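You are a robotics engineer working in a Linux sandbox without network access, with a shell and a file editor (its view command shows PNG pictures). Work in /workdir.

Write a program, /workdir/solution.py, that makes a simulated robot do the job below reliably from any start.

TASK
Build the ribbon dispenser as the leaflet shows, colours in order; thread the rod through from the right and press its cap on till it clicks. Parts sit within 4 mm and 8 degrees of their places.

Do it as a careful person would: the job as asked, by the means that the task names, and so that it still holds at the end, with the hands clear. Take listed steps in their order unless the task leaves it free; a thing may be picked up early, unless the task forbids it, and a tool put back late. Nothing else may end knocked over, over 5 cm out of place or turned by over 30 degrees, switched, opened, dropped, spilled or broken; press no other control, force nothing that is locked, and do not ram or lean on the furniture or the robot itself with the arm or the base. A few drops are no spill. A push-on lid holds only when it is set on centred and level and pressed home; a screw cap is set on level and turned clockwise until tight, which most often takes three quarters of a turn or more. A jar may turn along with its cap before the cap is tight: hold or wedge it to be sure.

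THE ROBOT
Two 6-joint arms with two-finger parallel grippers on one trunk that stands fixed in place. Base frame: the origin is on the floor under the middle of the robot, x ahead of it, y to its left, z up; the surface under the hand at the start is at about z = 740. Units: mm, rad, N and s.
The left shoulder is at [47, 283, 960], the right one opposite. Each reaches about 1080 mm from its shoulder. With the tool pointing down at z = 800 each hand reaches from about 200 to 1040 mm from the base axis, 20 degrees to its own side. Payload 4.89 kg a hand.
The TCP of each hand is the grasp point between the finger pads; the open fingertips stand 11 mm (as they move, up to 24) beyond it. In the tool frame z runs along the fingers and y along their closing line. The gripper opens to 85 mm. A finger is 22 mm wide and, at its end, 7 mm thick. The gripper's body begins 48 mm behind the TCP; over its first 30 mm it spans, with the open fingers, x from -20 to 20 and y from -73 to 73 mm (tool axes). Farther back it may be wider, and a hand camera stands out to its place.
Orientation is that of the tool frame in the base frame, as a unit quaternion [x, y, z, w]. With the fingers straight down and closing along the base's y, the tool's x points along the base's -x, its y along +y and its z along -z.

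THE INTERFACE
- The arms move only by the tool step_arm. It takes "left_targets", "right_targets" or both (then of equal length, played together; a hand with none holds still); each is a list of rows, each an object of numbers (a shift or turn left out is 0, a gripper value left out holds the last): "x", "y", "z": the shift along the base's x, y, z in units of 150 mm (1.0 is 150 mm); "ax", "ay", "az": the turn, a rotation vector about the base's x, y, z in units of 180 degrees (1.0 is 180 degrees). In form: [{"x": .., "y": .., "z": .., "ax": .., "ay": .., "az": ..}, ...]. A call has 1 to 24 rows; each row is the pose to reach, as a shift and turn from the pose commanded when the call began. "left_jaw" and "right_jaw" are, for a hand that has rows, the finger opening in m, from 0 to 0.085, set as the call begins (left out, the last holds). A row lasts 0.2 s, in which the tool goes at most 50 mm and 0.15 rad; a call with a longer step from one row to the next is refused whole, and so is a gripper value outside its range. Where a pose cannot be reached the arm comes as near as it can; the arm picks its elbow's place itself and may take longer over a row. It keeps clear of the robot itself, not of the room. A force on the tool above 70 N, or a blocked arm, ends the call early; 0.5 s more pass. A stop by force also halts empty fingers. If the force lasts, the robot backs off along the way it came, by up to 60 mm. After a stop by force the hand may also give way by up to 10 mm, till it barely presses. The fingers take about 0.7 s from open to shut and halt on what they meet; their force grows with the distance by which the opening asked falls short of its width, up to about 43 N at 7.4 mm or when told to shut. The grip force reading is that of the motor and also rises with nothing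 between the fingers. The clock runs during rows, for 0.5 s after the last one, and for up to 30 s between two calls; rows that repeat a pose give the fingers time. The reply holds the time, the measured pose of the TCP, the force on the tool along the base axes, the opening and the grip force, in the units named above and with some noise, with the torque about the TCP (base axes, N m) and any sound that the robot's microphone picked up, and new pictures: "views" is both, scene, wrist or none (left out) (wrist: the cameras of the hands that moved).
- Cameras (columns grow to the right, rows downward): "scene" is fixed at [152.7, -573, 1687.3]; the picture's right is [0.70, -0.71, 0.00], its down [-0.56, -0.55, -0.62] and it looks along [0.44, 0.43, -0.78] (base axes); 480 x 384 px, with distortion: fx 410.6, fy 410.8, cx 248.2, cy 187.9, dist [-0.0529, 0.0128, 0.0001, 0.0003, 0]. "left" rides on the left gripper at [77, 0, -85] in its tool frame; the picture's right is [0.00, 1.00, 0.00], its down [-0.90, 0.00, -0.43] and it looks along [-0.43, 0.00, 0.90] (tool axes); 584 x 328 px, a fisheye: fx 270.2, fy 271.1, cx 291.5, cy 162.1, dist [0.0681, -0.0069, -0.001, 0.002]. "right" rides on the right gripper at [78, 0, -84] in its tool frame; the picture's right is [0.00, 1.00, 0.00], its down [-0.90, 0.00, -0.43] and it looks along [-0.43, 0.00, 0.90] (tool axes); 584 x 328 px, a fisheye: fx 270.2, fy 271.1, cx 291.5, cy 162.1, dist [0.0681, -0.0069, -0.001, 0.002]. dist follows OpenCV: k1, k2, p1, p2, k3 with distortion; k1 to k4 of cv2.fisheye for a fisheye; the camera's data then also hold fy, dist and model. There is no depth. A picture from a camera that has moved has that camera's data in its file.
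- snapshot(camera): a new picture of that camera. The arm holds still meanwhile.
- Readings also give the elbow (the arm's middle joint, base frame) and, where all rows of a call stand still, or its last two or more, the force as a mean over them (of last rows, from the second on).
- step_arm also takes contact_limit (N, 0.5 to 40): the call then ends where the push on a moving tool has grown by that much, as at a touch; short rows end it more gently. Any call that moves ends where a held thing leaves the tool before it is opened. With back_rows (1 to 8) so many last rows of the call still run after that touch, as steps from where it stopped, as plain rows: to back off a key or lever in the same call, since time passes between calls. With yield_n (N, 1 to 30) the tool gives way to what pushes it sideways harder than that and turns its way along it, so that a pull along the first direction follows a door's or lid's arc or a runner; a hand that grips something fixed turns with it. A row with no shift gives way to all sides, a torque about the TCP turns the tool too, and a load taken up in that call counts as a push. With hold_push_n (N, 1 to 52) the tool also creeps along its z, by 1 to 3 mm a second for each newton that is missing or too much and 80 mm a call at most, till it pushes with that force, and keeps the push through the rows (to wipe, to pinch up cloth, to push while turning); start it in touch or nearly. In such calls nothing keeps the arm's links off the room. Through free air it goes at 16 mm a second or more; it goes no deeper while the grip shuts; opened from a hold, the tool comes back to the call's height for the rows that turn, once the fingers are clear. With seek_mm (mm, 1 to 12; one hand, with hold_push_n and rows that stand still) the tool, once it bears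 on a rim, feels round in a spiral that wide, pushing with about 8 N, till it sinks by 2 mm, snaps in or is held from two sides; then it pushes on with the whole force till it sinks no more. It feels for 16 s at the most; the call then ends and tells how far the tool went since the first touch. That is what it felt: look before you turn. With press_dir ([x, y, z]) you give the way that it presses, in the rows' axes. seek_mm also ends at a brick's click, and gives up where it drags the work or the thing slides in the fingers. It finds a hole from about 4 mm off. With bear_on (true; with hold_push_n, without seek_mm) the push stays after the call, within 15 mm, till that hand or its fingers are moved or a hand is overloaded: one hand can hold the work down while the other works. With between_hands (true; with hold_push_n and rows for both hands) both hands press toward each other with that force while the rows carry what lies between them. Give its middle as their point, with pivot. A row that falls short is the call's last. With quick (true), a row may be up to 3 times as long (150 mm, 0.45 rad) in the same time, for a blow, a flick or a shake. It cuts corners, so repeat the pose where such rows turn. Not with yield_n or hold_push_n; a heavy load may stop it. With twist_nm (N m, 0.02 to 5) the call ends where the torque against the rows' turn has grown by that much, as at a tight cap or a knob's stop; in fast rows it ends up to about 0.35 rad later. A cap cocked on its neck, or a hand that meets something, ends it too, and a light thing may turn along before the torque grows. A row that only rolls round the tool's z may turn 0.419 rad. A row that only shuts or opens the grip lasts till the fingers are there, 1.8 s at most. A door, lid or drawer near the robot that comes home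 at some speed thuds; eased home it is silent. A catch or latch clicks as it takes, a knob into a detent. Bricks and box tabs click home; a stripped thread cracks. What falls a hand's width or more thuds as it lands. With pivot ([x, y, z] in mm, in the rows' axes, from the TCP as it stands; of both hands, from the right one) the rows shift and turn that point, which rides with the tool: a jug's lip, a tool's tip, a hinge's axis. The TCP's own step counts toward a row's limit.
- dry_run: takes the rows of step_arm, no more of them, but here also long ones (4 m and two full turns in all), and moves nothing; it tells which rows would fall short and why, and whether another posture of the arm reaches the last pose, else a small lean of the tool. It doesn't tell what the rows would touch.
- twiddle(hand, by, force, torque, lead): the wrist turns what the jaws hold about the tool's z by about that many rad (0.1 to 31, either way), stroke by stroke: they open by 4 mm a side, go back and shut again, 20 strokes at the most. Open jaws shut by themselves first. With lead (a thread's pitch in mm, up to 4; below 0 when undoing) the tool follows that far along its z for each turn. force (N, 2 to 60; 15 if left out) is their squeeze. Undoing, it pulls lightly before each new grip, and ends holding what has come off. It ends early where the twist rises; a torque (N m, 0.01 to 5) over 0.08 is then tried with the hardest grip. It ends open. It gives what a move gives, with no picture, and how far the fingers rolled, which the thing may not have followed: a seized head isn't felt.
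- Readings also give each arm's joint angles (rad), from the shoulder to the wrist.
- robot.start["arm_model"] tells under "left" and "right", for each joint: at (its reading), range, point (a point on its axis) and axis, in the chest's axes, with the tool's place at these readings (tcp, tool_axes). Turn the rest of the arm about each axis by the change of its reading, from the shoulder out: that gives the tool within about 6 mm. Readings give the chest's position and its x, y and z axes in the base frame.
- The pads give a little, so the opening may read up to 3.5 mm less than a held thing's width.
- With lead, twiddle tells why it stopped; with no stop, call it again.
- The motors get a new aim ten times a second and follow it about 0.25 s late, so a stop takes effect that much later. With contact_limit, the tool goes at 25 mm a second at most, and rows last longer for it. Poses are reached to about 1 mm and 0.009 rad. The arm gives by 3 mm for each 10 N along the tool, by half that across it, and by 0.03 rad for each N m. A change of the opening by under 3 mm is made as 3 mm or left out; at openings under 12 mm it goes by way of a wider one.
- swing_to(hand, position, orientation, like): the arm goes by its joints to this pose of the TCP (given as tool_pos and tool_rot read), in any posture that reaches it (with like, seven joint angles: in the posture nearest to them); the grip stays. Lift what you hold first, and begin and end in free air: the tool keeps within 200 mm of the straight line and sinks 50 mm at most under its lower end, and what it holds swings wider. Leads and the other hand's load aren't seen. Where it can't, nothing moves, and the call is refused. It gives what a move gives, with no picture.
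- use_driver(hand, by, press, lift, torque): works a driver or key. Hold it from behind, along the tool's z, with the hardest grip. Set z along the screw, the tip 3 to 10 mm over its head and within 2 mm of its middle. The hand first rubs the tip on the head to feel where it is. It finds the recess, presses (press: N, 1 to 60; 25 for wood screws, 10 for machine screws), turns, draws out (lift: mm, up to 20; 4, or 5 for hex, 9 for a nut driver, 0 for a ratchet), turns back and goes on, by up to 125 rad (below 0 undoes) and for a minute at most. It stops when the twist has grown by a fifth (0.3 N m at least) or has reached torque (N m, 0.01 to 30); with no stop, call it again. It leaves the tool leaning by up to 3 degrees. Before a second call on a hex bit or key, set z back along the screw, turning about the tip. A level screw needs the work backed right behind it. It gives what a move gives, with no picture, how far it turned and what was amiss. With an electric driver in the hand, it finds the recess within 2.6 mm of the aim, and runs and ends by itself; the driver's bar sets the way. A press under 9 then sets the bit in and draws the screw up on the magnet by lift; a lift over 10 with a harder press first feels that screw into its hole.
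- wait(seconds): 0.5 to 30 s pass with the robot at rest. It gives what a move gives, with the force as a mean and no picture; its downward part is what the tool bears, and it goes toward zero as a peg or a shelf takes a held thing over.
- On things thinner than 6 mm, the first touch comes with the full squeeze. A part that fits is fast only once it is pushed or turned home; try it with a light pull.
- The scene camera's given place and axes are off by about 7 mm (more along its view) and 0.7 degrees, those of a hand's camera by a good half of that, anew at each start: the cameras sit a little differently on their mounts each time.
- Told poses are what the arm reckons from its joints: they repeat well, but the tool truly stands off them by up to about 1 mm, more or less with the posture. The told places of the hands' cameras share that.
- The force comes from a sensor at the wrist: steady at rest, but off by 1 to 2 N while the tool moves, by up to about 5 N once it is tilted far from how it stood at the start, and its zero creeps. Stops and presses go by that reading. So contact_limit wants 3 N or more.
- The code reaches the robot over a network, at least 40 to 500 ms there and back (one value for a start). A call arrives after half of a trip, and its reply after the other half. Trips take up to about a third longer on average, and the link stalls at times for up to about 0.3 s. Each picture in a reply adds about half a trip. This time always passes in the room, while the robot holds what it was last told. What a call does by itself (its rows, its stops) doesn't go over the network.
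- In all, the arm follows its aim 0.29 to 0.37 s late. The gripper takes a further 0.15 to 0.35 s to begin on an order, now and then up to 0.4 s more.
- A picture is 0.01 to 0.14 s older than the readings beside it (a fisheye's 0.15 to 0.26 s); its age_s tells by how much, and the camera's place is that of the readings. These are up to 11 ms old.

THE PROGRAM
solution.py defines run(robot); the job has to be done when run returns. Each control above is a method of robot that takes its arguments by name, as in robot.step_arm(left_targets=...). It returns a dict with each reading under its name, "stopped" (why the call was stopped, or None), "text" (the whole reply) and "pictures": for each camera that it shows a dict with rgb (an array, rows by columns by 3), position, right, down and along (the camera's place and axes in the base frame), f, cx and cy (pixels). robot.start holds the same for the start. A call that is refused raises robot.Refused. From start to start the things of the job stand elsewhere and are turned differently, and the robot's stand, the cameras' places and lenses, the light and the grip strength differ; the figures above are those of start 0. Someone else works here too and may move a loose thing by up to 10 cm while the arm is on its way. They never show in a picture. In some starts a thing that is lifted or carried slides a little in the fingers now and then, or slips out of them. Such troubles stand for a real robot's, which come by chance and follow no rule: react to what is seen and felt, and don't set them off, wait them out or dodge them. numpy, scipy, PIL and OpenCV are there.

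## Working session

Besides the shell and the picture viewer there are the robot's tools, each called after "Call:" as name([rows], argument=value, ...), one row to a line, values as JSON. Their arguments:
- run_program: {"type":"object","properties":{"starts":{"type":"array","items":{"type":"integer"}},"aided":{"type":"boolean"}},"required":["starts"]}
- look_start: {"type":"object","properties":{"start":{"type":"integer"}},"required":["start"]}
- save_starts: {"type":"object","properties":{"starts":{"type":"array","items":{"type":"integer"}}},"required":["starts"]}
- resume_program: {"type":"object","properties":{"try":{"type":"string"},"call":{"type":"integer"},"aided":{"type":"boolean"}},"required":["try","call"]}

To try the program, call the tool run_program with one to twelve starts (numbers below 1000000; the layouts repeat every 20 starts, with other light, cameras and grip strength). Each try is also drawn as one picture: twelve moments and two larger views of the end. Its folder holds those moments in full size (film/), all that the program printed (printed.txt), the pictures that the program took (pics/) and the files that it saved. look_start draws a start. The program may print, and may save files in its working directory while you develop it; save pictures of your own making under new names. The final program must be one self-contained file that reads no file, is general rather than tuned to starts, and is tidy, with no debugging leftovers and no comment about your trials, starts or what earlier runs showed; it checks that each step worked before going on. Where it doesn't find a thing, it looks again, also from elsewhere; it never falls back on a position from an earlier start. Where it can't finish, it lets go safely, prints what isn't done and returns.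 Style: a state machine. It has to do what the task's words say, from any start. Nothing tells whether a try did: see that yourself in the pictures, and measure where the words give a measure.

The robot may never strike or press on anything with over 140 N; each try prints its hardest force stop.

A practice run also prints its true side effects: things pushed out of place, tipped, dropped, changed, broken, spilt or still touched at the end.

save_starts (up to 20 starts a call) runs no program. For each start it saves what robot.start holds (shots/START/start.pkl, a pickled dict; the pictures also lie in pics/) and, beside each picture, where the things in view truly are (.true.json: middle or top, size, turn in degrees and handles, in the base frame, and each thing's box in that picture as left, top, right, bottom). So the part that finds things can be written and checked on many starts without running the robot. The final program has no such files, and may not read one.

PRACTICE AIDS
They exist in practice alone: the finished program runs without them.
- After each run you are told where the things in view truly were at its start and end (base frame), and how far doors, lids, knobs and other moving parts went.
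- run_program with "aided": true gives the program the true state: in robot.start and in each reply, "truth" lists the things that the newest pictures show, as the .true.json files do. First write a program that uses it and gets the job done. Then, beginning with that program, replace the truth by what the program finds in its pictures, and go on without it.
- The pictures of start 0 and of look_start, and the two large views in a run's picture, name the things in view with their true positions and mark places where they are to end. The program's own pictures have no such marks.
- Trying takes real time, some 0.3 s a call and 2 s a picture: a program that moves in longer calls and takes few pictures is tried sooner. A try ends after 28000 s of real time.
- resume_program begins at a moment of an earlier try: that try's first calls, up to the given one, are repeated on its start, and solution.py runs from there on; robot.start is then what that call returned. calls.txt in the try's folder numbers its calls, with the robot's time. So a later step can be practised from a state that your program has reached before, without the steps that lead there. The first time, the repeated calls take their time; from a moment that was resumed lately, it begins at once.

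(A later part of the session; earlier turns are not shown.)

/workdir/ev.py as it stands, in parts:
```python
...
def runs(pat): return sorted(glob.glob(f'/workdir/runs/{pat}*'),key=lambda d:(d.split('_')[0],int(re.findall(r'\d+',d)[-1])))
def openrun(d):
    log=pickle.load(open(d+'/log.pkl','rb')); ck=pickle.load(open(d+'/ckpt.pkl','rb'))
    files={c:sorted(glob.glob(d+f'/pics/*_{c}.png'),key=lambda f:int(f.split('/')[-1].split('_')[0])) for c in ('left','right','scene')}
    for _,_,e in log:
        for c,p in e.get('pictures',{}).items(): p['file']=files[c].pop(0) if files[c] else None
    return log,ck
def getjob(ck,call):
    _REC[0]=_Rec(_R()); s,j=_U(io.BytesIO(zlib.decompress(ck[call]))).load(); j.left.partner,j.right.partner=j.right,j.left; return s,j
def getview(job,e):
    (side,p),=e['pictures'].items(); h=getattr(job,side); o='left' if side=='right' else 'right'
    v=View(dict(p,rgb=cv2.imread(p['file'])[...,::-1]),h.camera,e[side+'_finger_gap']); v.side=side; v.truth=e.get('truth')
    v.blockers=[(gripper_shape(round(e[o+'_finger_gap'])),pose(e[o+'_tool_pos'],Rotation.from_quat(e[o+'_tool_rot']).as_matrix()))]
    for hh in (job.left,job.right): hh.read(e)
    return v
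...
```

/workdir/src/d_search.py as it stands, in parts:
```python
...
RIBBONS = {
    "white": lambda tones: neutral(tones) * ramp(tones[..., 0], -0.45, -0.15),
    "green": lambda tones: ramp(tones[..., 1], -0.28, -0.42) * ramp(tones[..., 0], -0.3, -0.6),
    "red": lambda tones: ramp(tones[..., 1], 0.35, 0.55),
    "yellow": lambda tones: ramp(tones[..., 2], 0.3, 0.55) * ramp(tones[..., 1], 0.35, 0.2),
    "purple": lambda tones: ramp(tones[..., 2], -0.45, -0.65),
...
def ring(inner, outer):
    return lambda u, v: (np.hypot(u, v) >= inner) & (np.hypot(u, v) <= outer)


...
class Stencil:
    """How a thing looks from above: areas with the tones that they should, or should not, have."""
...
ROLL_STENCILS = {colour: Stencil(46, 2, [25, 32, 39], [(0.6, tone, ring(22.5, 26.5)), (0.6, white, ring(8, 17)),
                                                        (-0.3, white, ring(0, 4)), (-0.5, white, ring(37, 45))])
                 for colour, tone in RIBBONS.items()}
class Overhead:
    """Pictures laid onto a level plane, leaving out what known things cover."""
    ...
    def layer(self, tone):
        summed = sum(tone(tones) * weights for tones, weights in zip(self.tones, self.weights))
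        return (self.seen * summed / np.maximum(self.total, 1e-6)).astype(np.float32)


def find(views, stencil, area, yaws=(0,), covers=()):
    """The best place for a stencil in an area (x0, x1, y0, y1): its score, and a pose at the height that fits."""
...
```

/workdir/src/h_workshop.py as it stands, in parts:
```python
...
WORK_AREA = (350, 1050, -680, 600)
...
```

```bash
cd /workdir && cat src/c_*.py
```

```text
# ====================================================================== pictures

class Camera:
    """A hand's camera: how it truly sits on its mount, and the hue that the table has in it."""

    def __init__(self):
        self.mount = EYE
        self.table_hue = None


class View:
    """One fisheye picture, with the poses of its camera and of the tool that carries it."""

    def __init__(self, picture, camera, gap):
        self.camera, self.gap = camera, gap
        self.slack = EYE  # how far the arm stood off its told pose, as far as a fit has shown it
        self.blockers = []  # what stood in the way only while this picture was taken
        axes = Rotation.from_matrix(np.c_[picture["right"], picture["down"], picture["along"]]).as_matrix()
        self.told = pose(picture["position"], axes)
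        self.tool = self.told @ inverse(CAMERA_IN_TOOL)  # for the fingers in the picture only
        self.focal = np.array([picture["f"], picture["fy"]])
        self.centre = np.array([picture["cx"], picture["cy"]])
        self.lens = np.r_[np.array(picture["dist"])[::-1], 1.0]
        self.rgb = np.asarray(picture["rgb"], np.float32)
        self.size = np.array(self.rgb.shape[1::-1])
        self.free = self.free_pixels()
        self.tones = self.tones_against_table()

    @property
    def pose(self):
        return self.told @ self.camera.mount @ self.slack

    def pixels(self, local):
        """Where points given in the camera's frame appear."""
        radius = np.hypot(local[..., 0], local[..., 1]) + 1e-12
        angle = np.arctan2(radius, local[..., 2])
        scale = angle * np.polyval(self.lens, angle ** 2) / radius
        return local[..., :2] * scale[..., None] * self.focal + self.centre

    def project(self, points):
        return self.pixels(carry(inverse(self.pose), points))

    def sample(self, image, pixels, how=cv2.INTER_LINEAR):
        pixels = pixels.astype(np.float32)
        return cv2.remap(image, pixels[..., 0], pixels[..., 1], how)

    def shows(self, pixels):
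        return self.sample(self.free, pixels.reshape(-1, 1, 2)).reshape(pixels.shape[:-1]) > 0.99

    def sees(self, points, blockers):
        """Which points are in the picture and behind none of some shapes."""
        seen = self.shows(self.project(points)) if len(points) else np.zeros(0, bool)
        for shape, where in blockers + self.blockers:
            back = inverse(where)
            seen[seen] = ~shape.hides(carry(back, points[seen]), carry(back, self.pose[:3, 3]), 0.8)
        return seen

    def tones_at(self, points):
        return self.sample(self.tones, self.project(points)[:, None])[:, 0]

    def free_pixels(self):
        """The part of the picture that neither the lens's rim nor the fingers cover."""
        columns, rows = np.meshgrid(np.arange(self.size[0]), np.arange(self.size[1]))
        free = (np.hypot(columns - self.centre[0], rows - self.centre[1]) < 1.08 * self.focal[0]).astype(np.uint8)
        to_camera = inverse(self.pose) @ self.tool
        for solid in gripper_shape(round(self.gap), False).solids[3:]:
            hull = cv2.convexHull(self.pixels(carry(to_camera, solid.corners)).astype(np.int32))
            cv2.fillConvexPoly(free, hull, 0)
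        margin = 5 if self.camera.mount is not EYE else 21
        free = cv2.erode(free, np.ones((margin, margin), np.uint8))
        free[:3], free[-3:], free[:, :3], free[:, -3:] = 0, 0, 0, 0
        return free.astype(np.float32)

    def tones_against_table(self):
        """Log brightness, log red/green and log green/blue, all zero for the table's wood."""
        red, green, blue = np.moveaxis(np.log(cv2.GaussianBlur(self.rgb, (0, 0), 0.7) + 8), -1, 0)
        tones = np.dstack([(red + green + blue) / 3, red - green, green - blue])
        clipped = self.rgb[..., 0] >= 248
        if self.camera.table_hue is None:
            values = tones[(self.free > 0) & ~clipped & (self.rgb[..., 0] > 110)]
            warm = values[values[:, 2] > np.percentile(values[:, 2], 88) - 0.1]
            self.camera.table_hue = np.median(warm[:, 1:], axis=0)
        tones[..., 1:] -= self.camera.table_hue
        burnt = clipped & (tones[..., 2] > -0.16)
        tones[burnt, 1:] = np.maximum(tones[burnt, 1:], 0)
        values = tones[self.free > 0]
        table = values[np.linalg.norm(values[:, 1:], axis=1) < 0.06]
        tones[..., 0] -= np.median(table[:, 0]) if len(table) > 2000 else np.percentile(values[:, 0], 75)
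        return tones


# ====================================================================== fitting shapes to edges

MOUNT_SPREAD = np.r_[3.0, 3.0, 6.0, np.radians([0.4, 0.4, 0.4])]
ARM_SPREAD = np.r_[0.5, 0.5, 0.5, np.radians([0.08, 0.08, 0.08])]


class Edges:
    """The edge points of a thing that one view should show, and the picture's steps across them."""

    STRIDE = 0.5

    def __init__(self, view, shape, where, blockers, width):
        self.view, masked = view, shape is not FINGERTIPS
        self.faint = 0.035 if masked else 0.3  # the size of a step that counts half
        chosen = shape.shown(carry(inverse(where), view.pose[:3, 3]))
        if masked:
            chosen = chosen[view.sees(carry(where, shape.points[chosen]), blockers)]
        self.points, tangents = shape.points[chosen], shape.tangents[chosen]
        self.count = len(self.points)
        if self.count:
            self.pixels = view.project(carry(where, self.points))
            along = unit(view.project(carry(where, self.points + 0.3 * tangents)) - self.pixels)
            self.normals = along[:, ::-1] * [1, -1]
            self.offsets = np.arange(-2 * width - 6, 2 * width + 7) * self.STRIDE
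            self.steps = self.steps_across(along, masked)

    def steps_across(self, along, masked):
        """The size of the colour step at each offset, with hue counting more than brightness."""
        lines = self.pixels[:, None] + self.offsets[:, None] * self.normals[:, None]
        colour = np.mean([self.view.sample(self.view.rgb, lines + k * along[:, None], cv2.INTER_CUBIC)
                          for k in (-1.4, 0, 1.4)], axis=0)
        slope = gaussian_filter1d(colour, 1.6, axis=1, order=1) / self.STRIDE
        level = gaussian_filter1d(colour, 8.0, axis=1) + 25
        change = slope / level
        brightness = change.mean(2)
        hue = np.linalg.norm(change - brightness[..., None], axis=2)
        return np.hypot(brightness, 2.0 * hue) * (self.view.sample(self.view.free, lines) if masked else 1)

    def motion(self, where):
        """Pixels across the edges per shift and turn of the thing (its frame), and per those of the camera."""
        to_camera = inverse(self.view.pose) @ where
        local = carry(to_camera, self.points)
        gradient = np.stack([((self.view.pixels(local + 0.05 * axis) - self.pixels) * self.normals).sum(1) / 0.05
                             for axis in np.eye(3)], axis=1)
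        own = gradient @ to_camera[:3, :3]
        return np.c_[own, np.cross(self.points, own)], -np.c_[gradient, np.cross(local, gradient)]

    def ridges(self):
        """The steps that are stronger than their neighbours, rated from 0 to 1."""
        steps = self.steps
        peaks = np.zeros_like(steps)
        peaks[:, 1:-1] = (steps[:, 1:-1] > steps[:, :-2]) & (steps[:, 1:-1] >= steps[:, 2:])
        return peaks * steps ** 2 / (steps ** 2 + self.faint ** 2)

    def nearest(self, width):
        """For each point the offset of the step that most likely is its edge, and that step's rating."""
        ridges = self.ridges() * (abs(self.offsets) <= width)
        best = (ridges * np.exp(-0.5 * (self.offsets / (0.7 * width)) ** 2)).argmax(1).clip(1, len(self.offsets) - 2)
        rows = np.arange(self.count)
        before, at, after = (self.steps[rows, best + k] for k in (-1, 0, 1))
        fraction = np.clip(0.5 * (before - after) / (before - 2 * at + after - 1e-9), -1, 1)
        return self.offsets[best] + self.STRIDE * fraction, ridges[rows, best]


def spread(shifts, turns, frame=EYE):
    """A matrix whose columns are the one-sigma shifts and turns of a thing, along the axes of a frame in it."""
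    axes, origin = frame[:3, :3], frame[:3, 3]
    columns = [np.r_[axis, 0, 0, 0] * size for axis, size in zip(axes.T, shifts)]
    columns += [np.r_[np.cross(origin, axis), axis] * np.radians(size) for axis, size in zip(axes.T, turns)]
    return np.array([column for column in columns if column.any()]).T


class Fit:
    """The pose at which a shape's edges best lie on those of some pictures."""

    def __init__(self, views, shape, guess, freedom, blockers=(), play=1.0):
        self.views, self.shape, self.blockers = [copy(view) for view in views], shape, list(blockers)
        self.pose, self.freedom = guess, freedom
        self.moved = np.zeros(freedom.shape[1])
        self.play = ARM_SPREAD * play * (len(views) > 1)
        self.slacks = {view: np.zeros(6) for view in self.views}
        self.score, self.count = 0.0, 0

    @property
    def merit(self):
        """The score, lessened where few edges bear it out."""
        return self.score * self.count / (self.count + 15)

    def share(self, tone):
        """How much of the shape has a tone, as far as the pictures show it."""
        points = carry(self.pose, self.shape.core)
        values = np.concatenate([tone(view.tones_at(points))[view.sees(points, self.blockers)] for view in self.views])
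        return values.sum() / max(len(values), 1)

    def edges(self, width):
        found = [Edges(view, self.shape, self.pose, self.blockers, width) for view in self.views]
        return [edges for edges in found if edges.count]

    def step(self, amounts):
        self.pose = self.pose @ twist(self.freedom @ amounts)
        self.moved += amounts

    def search(self, reach=1.0):
        """Random search, from blurred steps to sharp ones, over the poses that the freedom allows."""
        found = self.edges(24)
        if not found:
            return self
        rates = np.concatenate([edges.motion(self.pose)[0] for edges in found]) @ self.freedom / Edges.STRIDE
        ridges = np.concatenate([edges.ridges() for edges in found]).astype(np.float32)
        every = max(1, len(rates) // 300)
        rates, ridges = rates[::every], ridges[::every]
        rows, length = np.arange(len(rates)), ridges.shape[1]
        random = np.random.default_rng(0)
        scale = np.sqrt((rates ** 2).mean(0)) + 1e-6
        trials = random.normal(size=(3000, len(scale))) * reach
        for blur in (5.0, 3.5, 2.5, 1.8, 1.4):
            soft = np.max([np.roll(ridges, k, 1) * np.exp(-0.5 * (k / blur) ** 2) for k in range(-10, 11)], axis=0)
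            soft = soft - 0.7 * soft.mean(1, keepdims=True)
            soft[:, [0, -1]] = 0
            at = np.rint(trials @ rates.T + length // 2).astype(int).clip(0, length - 1)
            merit = soft[rows, at].mean(1) - 0.004 * ((trials + self.moved) ** 2).sum(1)
            best = trials[np.argsort(-merit)[:40]]
            jitter = random.normal(size=(1200, len(scale))) * np.minimum(0.5 * blur / scale, 0.5 * reach)
            trials = np.r_[best, np.tile(best, (30, 1)) + jitter]
        self.step(best[0])
        return self

    def refine(self, widths=(4, 3, 2, 2), camera=None):
        """Robust least squares on the nearest steps. Given a camera, the fingertips count and its mount is found."""
        for width in widths:
            found = self.edges(width)
            if not found:
                self.score, self.count = 0.0, 0
                return self
            own = len(self.moved)
            known = np.r_[self.moved, untwist(camera.mount) / MOUNT_SPREAD if camera else np.zeros(6),
                          np.ravel([self.slacks[edges.view] for edges in found])]
            blocks = []
            for index, edges in enumerate(found):
                of_thing, of_camera = edges.motion(self.pose)
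                rates = np.zeros((edges.count, len(known)))
                rates[:, :own] = of_thing @ self.freedom
                rates[:, own:own + 6] = of_camera * MOUNT_SPREAD * bool(camera)
                rates[:, own + 6 * index + 6:own + 6 * index + 12] = of_camera * self.play
                blocks.append((rates, *edges.nearest(width)))
                if camera:
                    tips = Edges(edges.view, FINGERTIPS, edges.view.tool, [], width)
                    rates = np.zeros((tips.count, len(known)))
                    rates[:, own:own + 6] = tips.motion(edges.view.tool)[1] * MOUNT_SPREAD
                    blocks.append((rates, *tips.nearest(width)))
            rates, offsets, ratings = (np.concatenate(part) for part in zip(*blocks))
            amounts = np.zeros(len(known))
            for softness in np.linspace(width / 2, width / 5, 6):
                weights = 2.0 * ratings / (1 + ((offsets - rates @ amounts) / softness) ** 2)
                stiffness = rates.T @ (rates * weights[:, None]) + np.eye(len(known))
                amounts = np.linalg.solve(stiffness, rates.T @ (weights * offsets) - known)
            self.step(amounts[:own])
            if camera:
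                camera.mount = camera.mount @ twist(amounts[own:own + 6] * MOUNT_SPREAD)
            else:
                for edges, more in zip(found, amounts[own + 6:].reshape(-1, 6)):
                    self.slacks[edges.view] += more
                    edges.view.slack = edges.view.slack @ twist(more * self.play)
            self.score = float(np.mean(ratings * np.exp(-0.5 * ((offsets - rates @ amounts) / 0.8) ** 2)))
            self.count = len(offsets)
        return self

    def solve(self):
        return self.search().search().search(0.4).refine()
```

```bash
cd /workdir && cat > t53.py <<'EOF'
from ev import *
import sys
names={'base':'dispenser base','cap':'rod cap','guide':'ribbon guide'}
for pat in sys.argv[1:]:
  for d in runs(pat):
    try: log,ck=openrun(d)
    except FileNotFoundError: continue
    c=min(ck)
    try: s,job=getjob(ck,c)
    except Exception as e: print(d,e); continue
    tr={}
    for _,_,e in log[:c+1]:
        for t in e.get('truth') or []:
            tr[(t['name'],tuple(np.round(np.array(t['centre'])/8)))]=t
    out=[]
    for p in [job.base,*job.rolls,job.cap,job.guide]:
        nm=names.get(p.name,'taped ribbon roll')
        ts=[t for t in tr.values() if t['name']==nm]
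        e=min([np.linalg.norm((p.middle-t['centre'])[:2]) for t in ts] or [999])
        out.append('%s %.0f%s'%(p.name[:3],e,'L' if p in job.lost else ''))
    print(d.split('/')[-1],c,' '.join(out))
EOF
python t53.py 020 021 025
```

```text
020_start24 25 bas 1 whi 1 gre 1 red 3 yel 1 pur 1 cap 2 gui 1
020_start25 25 bas 3 whi 2 gre 1 red 2 yel 1 pur 0 cap 1 gui 1
020_start26 25 bas 0 whi 1 gre 0 red 1 yel 0 pur 1 cap 1 gui 4
020_start27 25 bas 1 whi 1 gre 1 red 0 yel 1 pur 1 cap 1 gui 3
020_start28 25 bas 1 whi 5 gre 1 red 0 yel 1 pur 1 cap 1 gui 2
020_start29 25 bas 18 whi 0 gre 1 red 2 yel 1 pur 1 cap 1 gui 2
020_start30 25 bas 1 whi 0 gre 0 red 1 yel 0 pur 0 cap 1 gui 3
020_start31 25 bas 2 whi 1 gre 2 red 1 yel 1 pur 3 cap 1 gui 4
020_start33 25 bas 2 whi 5 gre 1 red 3 yel 0 pur 1 cap 1 gui 1
020_start34 25 bas 2 whi 6 gre 1 red 1 yel 2 pur 2 cap 2 gui 3
020_start35 25 bas 0 whi 70 gre 0 red 1 yel 1 pur 4 cap 1 gui 2
020_start36 25 bas 0 whi 1 gre 1 red 1 yel 1 pur 1 cap 2 gui 0
021_start37 25 bas 0 whi 6 gre 1 red 1 yel 1 pur 0 cap 1 gui 3
021_start38 25 bas 1 whi 1 gre 1 red 0 yel 0 pur 1 cap 1 gui 6
021_start39 25 bas 2 whi 2 gre 0 red 1 yel 1 pur 3 cap 3 gui 1
021_start40 25 bas 2 whi 5 gre 2 red 1 yel 1 pur 0 cap 1 gui 2
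021_start41 25 bas 4 whi 3 gre 1 red 1 yel 1 pur 2 cap 2 gui 2
021_start42 25 bas 1 whi 4 gre 0 red 1 yel 0 pur 2 cap 1 gui 3
021_start43 25 bas 2 whi 6 gre 0 red 1 yel 0 pur 1 cap 2 gui 3
021_start44 25 bas 2 whi 1 gre 1 red 3 yel 1 pur 1 cap 2 gui 2
021_start45 25 bas 2 whi 1 gre 1 red 0 yel 1 pur 2 cap 1 gui 1
021_start46 25 bas 0 whi 1 gre 0 red 1 yel 0 pur 1 cap 1 gui 4
021_start51 25 bas 3 whi 0 gre 0 red 1 yel 1 pur 0 cap 1 gui 1
021_start52 25 bas 2 whi 1 gre 2 red 1 yel 1 pur 1 cap 0 gui 7
025_start47 25 bas 1 whi 1 gre 1 red 0 yel 1 pur 1 cap 1 gui 1
025_start48 25 bas 2 whi 1 gre 1 red 2 yel 1 pur 1 cap 1 gui 1
025_start49 25 bas 0 whi 2 gre 2 red 1 yel 2 pur 3 cap 1 gui 3
025_start50 25 bas 3 whi 0 gre 2 red 1 yel 0 pur 0 cap 2 gui 6
025_start53 25 bas 2 whi 3 gre 1 red 3 yel 0 pur 2 cap 1 gui 2
025_start54 25 bas 13 whi 4 gre 1 red 2 yel 0 pur 2 cap 1 gui 3
025_start55 25 bas 0 whi 432 gre 0 red 1 yel 1 pur 4 cap 1 gui 2
025_start56 25 bas 0 whi 1 gre 1 red 1 yel 1 pur 1 cap 1 gui 3
025_start57 25 bas 0 whi 5 gre 2 red 2 yel 1 pur 2 cap 2 gui 4
025_start58 25 bas 1 whi 1 gre 1 red 2 yel 1 pur 1 cap 1 gui 6
025_start59 25 bas 2 whi 2 gre 0 red 1 yel 1 pur 1 cap 1 gui 2
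025_start60 25 bas 2 whi 5 gre 0 red 2 yel 1 pur 0 cap 1 gui 2
```

```bash
cd /workdir && cat > t54.py <<'EOF'
from ev import *
import sys
def survey(d):
    log,ck=openrun(d); c=min(ck); s,job=getjob(ck,c)
    views=[getview(job,log[i][2]) for i in range(1,c+1) if log[i][2].get('pictures')]
    for v in views: v.blockers=[]
    tr={}
    for _,_,e in log[:c+1]:
        for t in e.get('truth') or []: tr[(t['name'],tuple(np.round(np.array(t['centre'])/8)))]=t
    return job,views,list(tr.values())
if __name__=='__main__':
    ims=[]
    for d in sys.argv[1:]:
        job,views,tr=survey('/workdir/runs/'+d)
        covers=[(t.shape,t.pose) for t in [job.things[0],*job.plates,job.rod]]
        plan=Overhead(views,(400,1000,-650,450),32,2,covers)
        row=[]
        for tone in (white,RIBBONS['white']):
            row.append(np.dstack([plan.layer(tone)*255]*3).astype(np.uint8)[::-1,:].transpose(1,0,2)[::-1])
        ims.append(np.hstack(row))
        for area in (WORK_AREA,(500,900,-600,-100),(680,790,-550,-450)):
            sc,w=find(views,ROLL_STENCILS['white'],area,covers=covers); print(d,area,sc,w[:3,3])
        print([(np.round(t['centre']),t['tilt']) for t in tr if 'roll' in t['name']])
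    cv2.imwrite('v/a.png',np.vstack(ims))
EOF
python t54.py 025_start55 020_start35
```

```text
025_start55 (350, 1050, -680, 600) 0.6175767183303833 [660. 162. 772.]
025_start55 (500, 900, -600, -100) 0.6073566675186157 [ 706. -326.  765.]
025_start55 (680, 790, -550, -450) 0.5894889235496521 [ 680. -450.  765.]
[(array([ 735., -502.,  764.]), 27), (array([ 598., -332.,  766.]), 0), (array([ 731., -393.,  766.]), 0), (array([ 579., -421.,  766.]), 0), (array([ 728., -258.,  764.]), 27)]
020_start35 (350, 1050, -680, 600) 0.6152340769767761 [ 706. -328.  765.]
020_start35 (500, 900, -600, -100) 0.6152339577674866 [ 706. -328.  765.]
020_start35 (680, 790, -550, -450) 0.5977712869644165 [ 738. -508.  772.]
[(array([ 735., -502.,  764.]), 27), (array([ 598., -332.,  766.]), 0), (array([ 731., -393.,  766.]), 0), (array([ 579., -421.,  766.]), 0), (array([ 728., -258.,  764.]), 27)]
```

View /workdir/v/a.png

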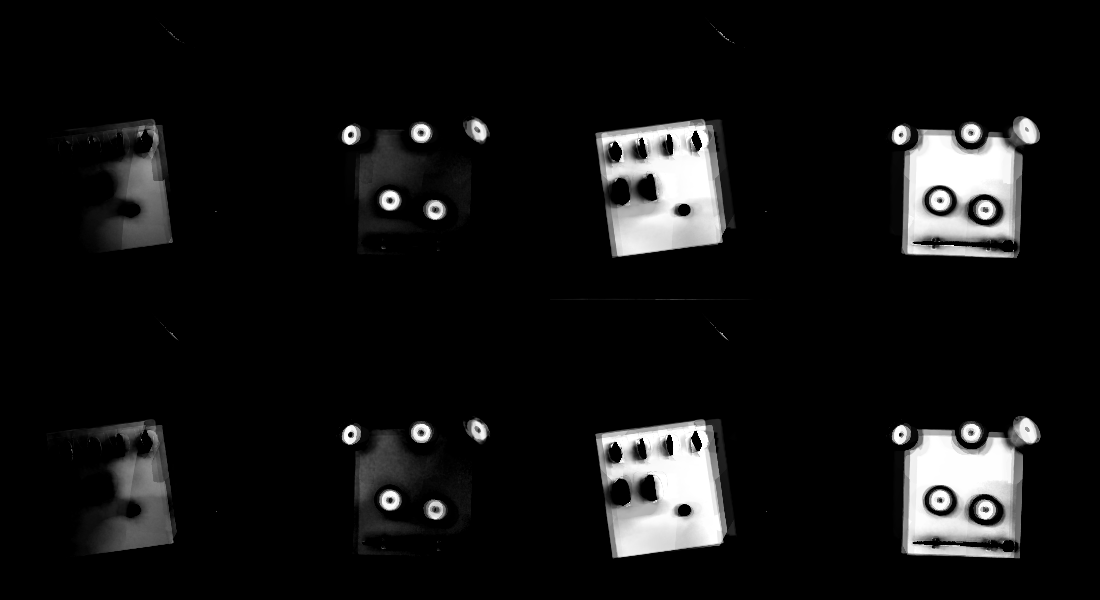

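```bash
cd /workdir && cat src/a_*.py | sed -n 95,227p; cat src/b_*.py; cat ed.py
```

```text
def rectangle(x0, x1, y0, y1):
    return np.array([[x0, y0], [x1, y0], [x1, y1], [x0, y1]], float)


def arc(radius, start=0.0, sweep=360.0, centre=(0, 0)):
    count = int(sweep / (9 if radius > 15 else 15))
    angles = np.radians(start + np.linspace(0, sweep, count + 1))
    points = np.c_[np.cos(angles), np.sin(angles)] * radius + centre
    return points[:-1] if sweep == 360 else points


class Solid:
    """A convex solid between two outlines that lie at two heights of a frame."""

    def __init__(self, outline, low, high, frame=EYE, top=None):
        count = len(outline)
        lower = carry(frame, np.c_[outline, np.full(count, low)])
        upper = carry(frame, np.c_[outline if top is None else top, np.full(count, high)])
        self.corners = np.r_[lower, upper]
        self.middle = self.corners.mean(0)
        self.radius = np.linalg.norm(self.corners - self.middle, axis=1).max()
        sides = unit(np.cross(np.roll(lower, -1, 0) - lower, upper - lower))
        sides *= np.sign(((lower - self.middle) * sides).sum(1))[:, None]
        up = frame[:3, 2]
        self.normals = np.r_[sides, [-up, up]]
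        self.offsets = (self.corners @ self.normals.T).max(0)
        self.edges = []
        for i in range(count):
            j = (i + 1) % count
            self.edges += [(lower[i], lower[j], sides[i], -up), (upper[i], upper[j], sides[i], up),
                           (lower[i], upper[i], sides[i], sides[i - 1])]
        self.skin = np.concatenate([np.linspace(a, b, 2 + int(np.linalg.norm(b - a) / 30)) for a, b, *_ in self.edges])

    def distance(self, points):
        """How far points lie outside, at least; negative inside."""
        heights = points @ self.normals.T - self.offsets
        aside, beyond = heights[:, :-2].max(1), heights[:, -2:].max(1)
        return np.where(np.minimum(aside, beyond) > 0, np.hypot(aside, beyond), np.maximum(aside, beyond))

    def hides(self, points, eye, margin):
        """Which points the solid, grown by a margin, hides from an eye."""
        height = points @ self.normals.T - self.offsets - margin
        rate = (eye - points) @ self.normals.T
        rate = np.where(abs(rate) < 1e-9, 1e-9, rate)
        crossing = -height / rate
        enter = np.where(rate < 0, crossing, 0).max(1)
        leave = np.where(rate > 0, crossing, 1).min(1)
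        return np.maximum(enter, 0) < np.minimum(leave, 1)


def box(x0, x1, y0, y1, z0, z1):
    return Solid(rectangle(x0, x1, y0, y1), z0, z1)


def marking(outline, height, frame=EYE, facing=1):
    """The edges of a flat outline on a face: a slot, a hole or a label."""
    points, normal = carry(frame, np.c_[outline, np.full(len(outline), height)]), facing * frame[:3, 2]
    return [(a, b, normal, normal) for a, b in zip(points, np.roll(points, -1, 0))]


class Shape:
    """Convex solids, with points strung along the edges that a picture can show."""

    def __init__(self, solids, markings=(), step=3.0, unseen=()):
        self.solids = list(solids) + list(unseen)
        rows = []
        edges = [(edge, False) for solid in solids for edge in solid.edges] + [(edge, True) for edge in markings]
        for (a, b, left, right), drawn in edges:
            count = max(1, int(round(np.linalg.norm(b - a) / step)))
            sharp = left @ right > 0.99 if drawn else left @ right < 0.6
            rows += [np.r_[a + (b - a) * (k + 0.5) / count, unit(b - a), left, right, sharp] for k in range(count)]
        rows = np.array(rows)
        self.points, self.tangents, self.left, self.right = np.split(rows[:, :12], 4, axis=1)
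        self.sharp = rows[:, 12] > 0
        self.skin = np.concatenate([solid.corners for solid in self.solids] + [self.points[self.sharp]])
        self.middle = (self.skin.min(0) + self.skin.max(0)) / 2
        self.radius = np.linalg.norm(self.skin - self.middle, axis=1).max()

    @cached_property
    def core(self):
        """Points that are strewn through its inside."""
        points = np.random.default_rng(0).uniform(self.skin.min(0), self.skin.max(0), (6000, 3))
        return points[np.min([solid.distance(points) for solid in self.solids], 0) < -1.5][:150]

    def outline(self, eye):
        """Which edge points face an eye as a contour or as a crease."""
        sight = unit(eye - self.points)
        left, right = (sight * self.left).sum(1), (sight * self.right).sum(1)
        contour = (left > 0) != (right > 0)
        crease = self.sharp & (np.minimum(left, right) > 0.15)
        return (contour | crease) & (abs((sight * self.tangents).sum(1)) < 0.97)

    def shown(self, eye):
        """The numbers of the edge points that an eye can see."""
        chosen = np.flatnonzero(self.outline(eye))
        return chosen[~self.hides(self.points[chosen], eye, -0.3)]

    def bottom(self, where):
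        return carry(where, self.skin)[:, 2].min()

    def standing(self, rotation, point):
        """The pose, so turned, with the middle over a point and the bottom at its height."""
        middle = carry(rotation, self.middle)
        return shift(point[0] - middle[0], point[1] - middle[1], point[2] - self.bottom(rotation)) @ rotation

    def hides(self, points, eye, margin):
        hidden = np.zeros(len(points), bool)
        way = unit(eye - points)
        for solid in self.solids:
            near = np.linalg.norm(np.cross(solid.middle - points, way), axis=1) < solid.radius + 2 * abs(margin)
            near &= ~hidden
            if near.any():
                hidden[near] = solid.hides(points[near], eye, margin)
        return hidden

    def distance(self, points, limit=40.0):
        """The least distance of points from the shape, up to a limit."""
        for solid in self.solids:
            near = np.linalg.norm(points - solid.middle, axis=1) < solid.radius + limit
            if near.any():
                limit = min(limit, solid.distance(points[near]).min())
        return limit


def room_between(shape_a, pose_a, shape_b, pose_b, limit=40.0):
    """About how far apart two shapes are, up to a limit; negative where they overlap."""
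    b_in_a = inverse(pose_a) @ pose_b
    if np.linalg.norm(carry(b_in_a, shape_b.middle) - shape_a.middle) > shape_a.radius + shape_b.radius + limit:
        return limit
    limit = shape_a.distance(carry(b_in_a, shape_b.skin), limit)
    return shape_b.distance(carry(inverse(b_in_a), shape_a.skin), limit)


# ====================================================================== the things of the job

TABLE_Z = 740.0
BOARD_TOP, BOARD_HALF = 14.0, (115.0, 130.0)
BASE_TOP = 22.0
SLOT_DEPTH = 10.0
SLOT_Y = 8.0
HOLE_HEIGHT = 38.5
AXIS_HEIGHT = BASE_TOP - SLOT_DEPTH + HOLE_HEIGHT
END_X = 82.0
DIVIDER_XS = (-48.0, -16.0, 16.0, 48.0)
ROLL_XS = {"white": -64.0, "green": -32.0, "red": 0.0, "yellow": 32.0, "purple": 64.0}
PEG_X, PEG_Y = 88.0, -42.0
ROD_SHAFT, ROD_HEAD = 186.0, 16.0
ALONG_X = pose(rotation=np.array([Y, Z, X]).T)

# Where the parts wait, in the frames of their boards.
END_PLATE_STANDS = ((-19.5, 5.0), (-80.5, 5.0))
DIVIDER_STANDS = ((80.7, 85.0), (26.9, 85.0), (-26.9, 85.0), (-80.7, 85.0))
ROD_STAND = (87.0, -102.0, 28.0)


def plate_shape(thickness, width, height, bore):
    """Origin in the middle of the foot, x across the faces, z up."""
    outline = np.r_[[[width / 2, 0]], arc(width / 2, 0, 180, (0, height - width / 2)), [[-width / 2, 0]]]
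    hole = arc(bore / 2, centre=(0, HOLE_HEIGHT))
    holes = [edge for side in (-1, 1) for edge in marking(hole, side * thickness / 2, ALONG_X, side)]
    return Shape([Solid(outline, -thickness / 2, thickness / 2, ALONG_X)], holes, 2.5)


def base_shape():
    """Origin under the middle, x toward the rod's head, the pegs at -y."""
    mouths = [(x, 2.6, 20.8) for x in DIVIDER_XS] + [(x, 4.6, 25.8) for x in (-END_X, END_X)]
    lines = [edge for x, half_x, half_y in mouths
             for edge in marking(rectangle(x - half_x, x + half_x, SLOT_Y - half_y, SLOT_Y + half_y), BASE_TOP)]
    pegs = [Solid(arc(2.5, centre=(x, PEG_Y))[::2], BASE_TOP, BASE_TOP + 14) for x in (-PEG_X, PEG_X)]
    wedges = [Solid(np.array([[11, 0], [23.5, 0], [23.5, 7]]) * [side, 1] + [SLOT_Y, BASE_TOP], x - 12, x + 12, ALONG_X)
              for x in ROLL_XS.values() for side in (-1, 1)]
    return Shape([box(-105, 105, -55, 55, 0, BASE_TOP)] + pegs, lines, unseen=wedges)


def roll_shape():
    """Origin in the middle, z along the bore."""
    rings = [edge for side in (-1, 1) for radius in (21.0, 5.5)
             for edge in marking(arc(radius), side * 12.5, facing=side)]
    return Shape([Solid(arc(28.0), -12.5, 12.5)], rings, 2.5)


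def rod_shape():
    """Origin where the shaft leaves the head, x toward the head."""
    taper = Solid(arc(1.2), -ROD_SHAFT, 4 - ROD_SHAFT, ALONG_X, top=arc(3.3))
    shaft = Solid(arc(3.3), 4 - ROD_SHAFT, 0, ALONG_X)
    chamfer = Solid(arc(11.0), ROD_HEAD - 2, ROD_HEAD, ALONG_X, top=arc(9.0))
    return Shape([taper, shaft, Solid(arc(11.0), 0, ROD_HEAD - 2, ALONG_X), chamfer], step=6.0)


def cap_shape():
    """Origin in the middle, open toward -z."""
    hole = marking(arc(5.5), -10, facing=-1)
    return Shape([Solid(arc(10.6), -10, 8), Solid(arc(10.6), 8, 10, top=arc(8.6))], hole, 2.0)


def guide_shape():
    """Origin under the middle, x along the bar, z along the teeth."""
    teeth = [box(x - 1.6, x + 1.6, -4, 4, 12, 26) for x in (-80, -48, -16, 16, 48, 80)]
    holes = [edge for x in (-PEG_X, PEG_X) for edge in marking(arc(3.0, centre=(x, 0))[::2], 12)]
    return Shape([box(-98, 98, -8, 8, 0, 12)] + teeth, holes, 2.5)


BOARD = Shape([Solid(rectangle(-1, 1, -1, 1) * BOARD_HALF, 0, BOARD_TOP)], step=4.0)
CRADLES = Shape([box(x - 5, x + 5, -113, -91, BOARD_TOP, 30) for x in (-56, 56)])
LEAFLET = Shape([Solid(np.array([[0, 0], [195, 0], [135, 268]]), -212, 212, ALONG_X)], step=12.0)
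BASE = base_shape()
END_PLATE = plate_shape(8.0, 50.0, 63.5, 9.5)
DIVIDER = plate_shape(4.0, 40.0, 58.5, 12.0)
ROLL = roll_shape()
ROD = rod_shape()
CAP = cap_shape()
GUIDE = guide_shape()


class Thing:
    """A thing of the job: its shape, and its pose on the table or in the tool frame of the hand that holds it."""

    def __init__(self, name, shape, place):
        self.name, self.shape, self.place = name, shape, place
        self.parent = None  # the hand that holds it, or the thing that it rides on

    @property
    def pose(self):
        return self.place if self.parent is None else self.parent.pose @ self.place

    @property
    def middle(self):
        return carry(self.pose, self.shape.middle)

    def put(self, where, parent=None):
        self.parent = parent
        self.place = where if parent is None else inverse(parent.pose) @ where

    def attach(self, parent):
        self.put(self.pose, parent)
        return self


# ====================================================================== the gripper

DOWN = turn(Y, 180)
CAMERA_IN_TOOL = pose((76.7, 0, -84.1), np.array([[0, 1, 0], [-0.903, 0, -0.43], [-0.43, 0, 0.903]]).T)


def finger_reach(gap):
    """How far the fingertips stand beyond the tool point at an opening."""
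    return np.sqrt(57.5 ** 2 - (gap / 2 - 5.5) ** 2) - 33.7


def fingertip_shape(tip=9.5, inner=42.4, outer=50.3):
    """The contour that the open fingers' ends show to their own camera."""
    lines = []
    for side in (-1, 1):
        path = np.array([[9, outer, tip - 6], [9, outer, tip - 1], [9, outer - 1, tip], [9, inner + 1, tip],
                         [7, inner, tip], [-7, inner, tip]]) * [1, side, 1]
        lines += [(a, b, -Z, -Z) for a, b in zip(path[::2], path[1::2])]
    return Shape([], lines, 1.0)


FINGERTIPS = fingertip_shape()


@lru_cache(maxsize=None)
def gripper_shape(gap, with_camera=True):
    tip, half = finger_reach(gap), gap / 2
    solids = [box(-20, 20, -42, 42, -100, -48), Solid(arc(38.0)[::2], -200, -97), box(-56, -37, -22, 22, -122, -79)]
    for side in (-1, 1):
        finger = np.array([[half, tip], [half + 7, tip], [half + 14, tip - 38], [half, tip - 38]])
        links = np.array([[half + 3, tip - 36], [half + 24, tip - 36], [half + 36, tip - 50], [40, -85], [6, -60]])
        links = cv2.convexHull(links.astype(np.float32))[:, 0]
        solids += [Solid(finger * [side, 1], -11, 11, ALONG_X), Solid(links * [side, 1], -19, 19, ALONG_X)]
    if with_camera:
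        solids.append(Solid(rectangle(-15, 15, -16, 16), -28, 0, CAMERA_IN_TOOL))
    return Shape(solids, step=5.0)


def sub(f,a,b,n=1):
    import glob; f=glob.glob('/workdir/src/'+f+'*')[0] if len(f)==1 else f
    s=open(f).read(); assert s.count(a)>=1,(f,a); s=s.replace(a,b) if n==0 else s.replace(a,b,n); open(f,'w').write(s)
def between(f,a,b,new):
    import glob; f=glob.glob('/workdir/src/'+f+'*')[0] if len(f)==1 else f
    s=open(f).read(); i=s.index(a); j=s.index(b,i) if b else len(s); open(f,'w').write(s[:i]+new+s[j:])
```

```bash
cd /workdir && cat > t55.py <<'EOF'
from t54 import *
def coloured(tones):
    return np.max([tone(tones) for colour, tone in RIBBONS.items() if colour != "white"], axis=0)
band=ring(22.5,26.5)
S={'old':ROLL_STENCILS['white'],
 'a':Stencil(46, 2, [25, 32, 39], [(0.25, RIBBONS['white'], band), (-0.7, coloured, band), (1.0, white, ring(8,17)), (-0.3, white, ring(0,4)), (-0.7, white, ring(37,45))]),
}
def scoremap(views,stencil,area,covers):
    rim = stencil.radius
    reach = np.arange(-(rim // stencil.cell), rim // stencil.cell + 1) * stencil.cell
    x, y = np.meshgrid(reach, reach); out=[]
    for height in stencil.heights:
        plan = Overhead(views, np.add(area, [-rim, rim, -rim, rim]), height, stencil.cell, covers)
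        sc=0
        for w,tone,region in stencil.parts:
            k=region(x,y).astype(np.float32); sc=sc+cv2.filter2D(plan.layer(tone),-1,k*w/k.sum())
        out.append(sc)
    return plan,np.max(out,0)
for pat in sys.argv[1:]:
  for d in runs(pat):
    job,views,tr=survey(d)
    covers=[(t.shape,t.pose) for t in [job.things[0],*job.plates,job.rod]]
    rolls=[np.array(t['centre']) for t in tr if 'roll' in t['name']]
    w=max(rolls,key=lambda c:min(np.linalg.norm(c-r.middle) for r in job.rolls[1:]))
    line=d.split('/')[-1]
    for k,st in S.items():
        plan,sc=scoremap(views,st,WORK_AREA,covers)
        near=np.hypot(plan.x-w[0],plan.y-w[1])
        o=np.where(near>30,sc,-9); at=np.unravel_index(o.argmax(),o.shape)
        line+=' | %s true %.2f other %.2f at %d %d'%(k,sc[near<12].max(),o.max(),plan.x[at],plan.y[at])
    print(line,flush=True)
EOF
(python t55.py 020 021_start3 > v/o1.txt &  python t55.py 025 021_start4 021_start5 > v/o2.txt; wait); cat v/o1.txt v/o2.txt
```

```text
020_start24 | old true 1.18 other 0.61 at 738 98 | a true 1.23 other 0.48 at 738 -356
020_start25 | old true 1.18 other 0.62 at 612 144 | a true 1.23 other 0.59 at 528 -294
020_start26 | old true 1.19 other 0.75 at 626 -692 | a true 1.24 other 0.73 at 624 -690
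020_start27 | old true 1.18 other 0.62 at 434 156 | a true 1.23 other 0.51 at 678 -318
020_start28 | old true 1.00 other 0.63 at 628 -726 | a true 1.11 other 0.78 at 626 -726
020_start29 | old true 1.14 other 0.82 at 602 -726 | a true 1.18 other 0.93 at 602 -726
020_start30 | old true 1.19 other 0.68 at 758 -726 | a true 1.24 other 0.69 at 758 -726
020_start31 | old true 1.15 other 0.63 at 654 -726 | a true 1.21 other 0.63 at 654 -726
020_start33 | old true 0.86 other 0.62 at 664 -326 | a true 1.00 other 0.42 at 668 72
020_start34 | old true 0.94 other 0.60 at 790 -392 | a true 1.05 other 0.49 at 680 -310
020_start35 | old true 0.60 other 0.62 at 706 -328 | a true 0.77 other 0.41 at 736 -394
020_start36 | old true 1.18 other 0.61 at 676 -182 | a true 1.23 other 0.67 at 684 -726
021_start37 | old true 0.94 other 0.61 at 718 -308 | a true 1.06 other 0.43 at 652 -326
021_start38 | old true 1.18 other 0.60 at 758 -268 | a true 1.24 other 0.52 at 704 -308
021_start39 | old true 1.15 other 0.67 at 688 -726 | a true 1.21 other 0.80 at 688 -726
025_start47 | old true 1.18 other 0.62 at 444 418 | a true 1.23 other 0.56 at 678 -318
025_start48 | old true 0.96 other 0.83 at 628 -726 | a true 1.09 other 0.99 at 626 -726
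025_start49 | old true 1.15 other 0.83 at 600 -726 | a true 1.21 other 0.96 at 600 -726
025_start50 | old true 1.18 other 0.62 at 760 -726 | a true 1.23 other 0.60 at 558 -176
025_start53 | old true 0.77 other 0.60 at 668 -440 | a true 0.88 other 0.41 at 520 -388
025_start54 | old true 0.88 other 0.61 at 786 -416 | a true 0.98 other 0.50 at 680 -308
025_start55 | old true 0.58 other 0.62 at 660 162 | a true 0.75 other 0.48 at 602 -332
025_start56 | old true 1.18 other 0.64 at 684 -726 | a true 1.23 other 0.75 at 684 -726
025_start57 | old true 0.94 other 0.60 at 756 -312 | a true 1.04 other 0.45 at 650 -326
025_start58 | old true 1.16 other 0.61 at 748 110 | a true 1.22 other 0.51 at 704 -310
025_start59 | old true 1.19 other 0.79 at 682 -726 | a true 1.24 other 0.92 at 680 -726
025_start60 | old true 0.95 other 0.62 at 642 160 | a true 1.09 other 0.42 at 640 156
021_start40 | old true 0.92 other 0.61 at 640 164 | a true 1.07 other 0.46 at 542 -296
021_start41 | old true 1.16 other 0.62 at 754 194 | a true 1.22 other 0.56 at 654 -726
021_start42 | old true 1.01 other 0.67 at 792 -726 | a true 1.12 other 0.76 at 792 -726
021_start43 | old true 0.76 other 0.63 at 818 142 | a true 0.90 other 0.60 at 762 -326
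021_start44 | old true 1.18 other 0.61 at 802 -416 | a true 1.23 other 0.44 at 738 -356
021_start45 | old true 1.18 other 0.62 at 608 150 | a true 1.23 other 0.47 at 528 -294
021_start46 | old true 1.19 other 0.70 at 630 -686 | a true 1.24 other 0.61 at 630 -676
021_start51 | old true 1.12 other 0.61 at 688 198 | a true 1.17 other 0.58 at 664 -286
021_start52 | old true 1.01 other 0.63 at 634 100 | a true 1.03 other 0.50 at 658 -588
```

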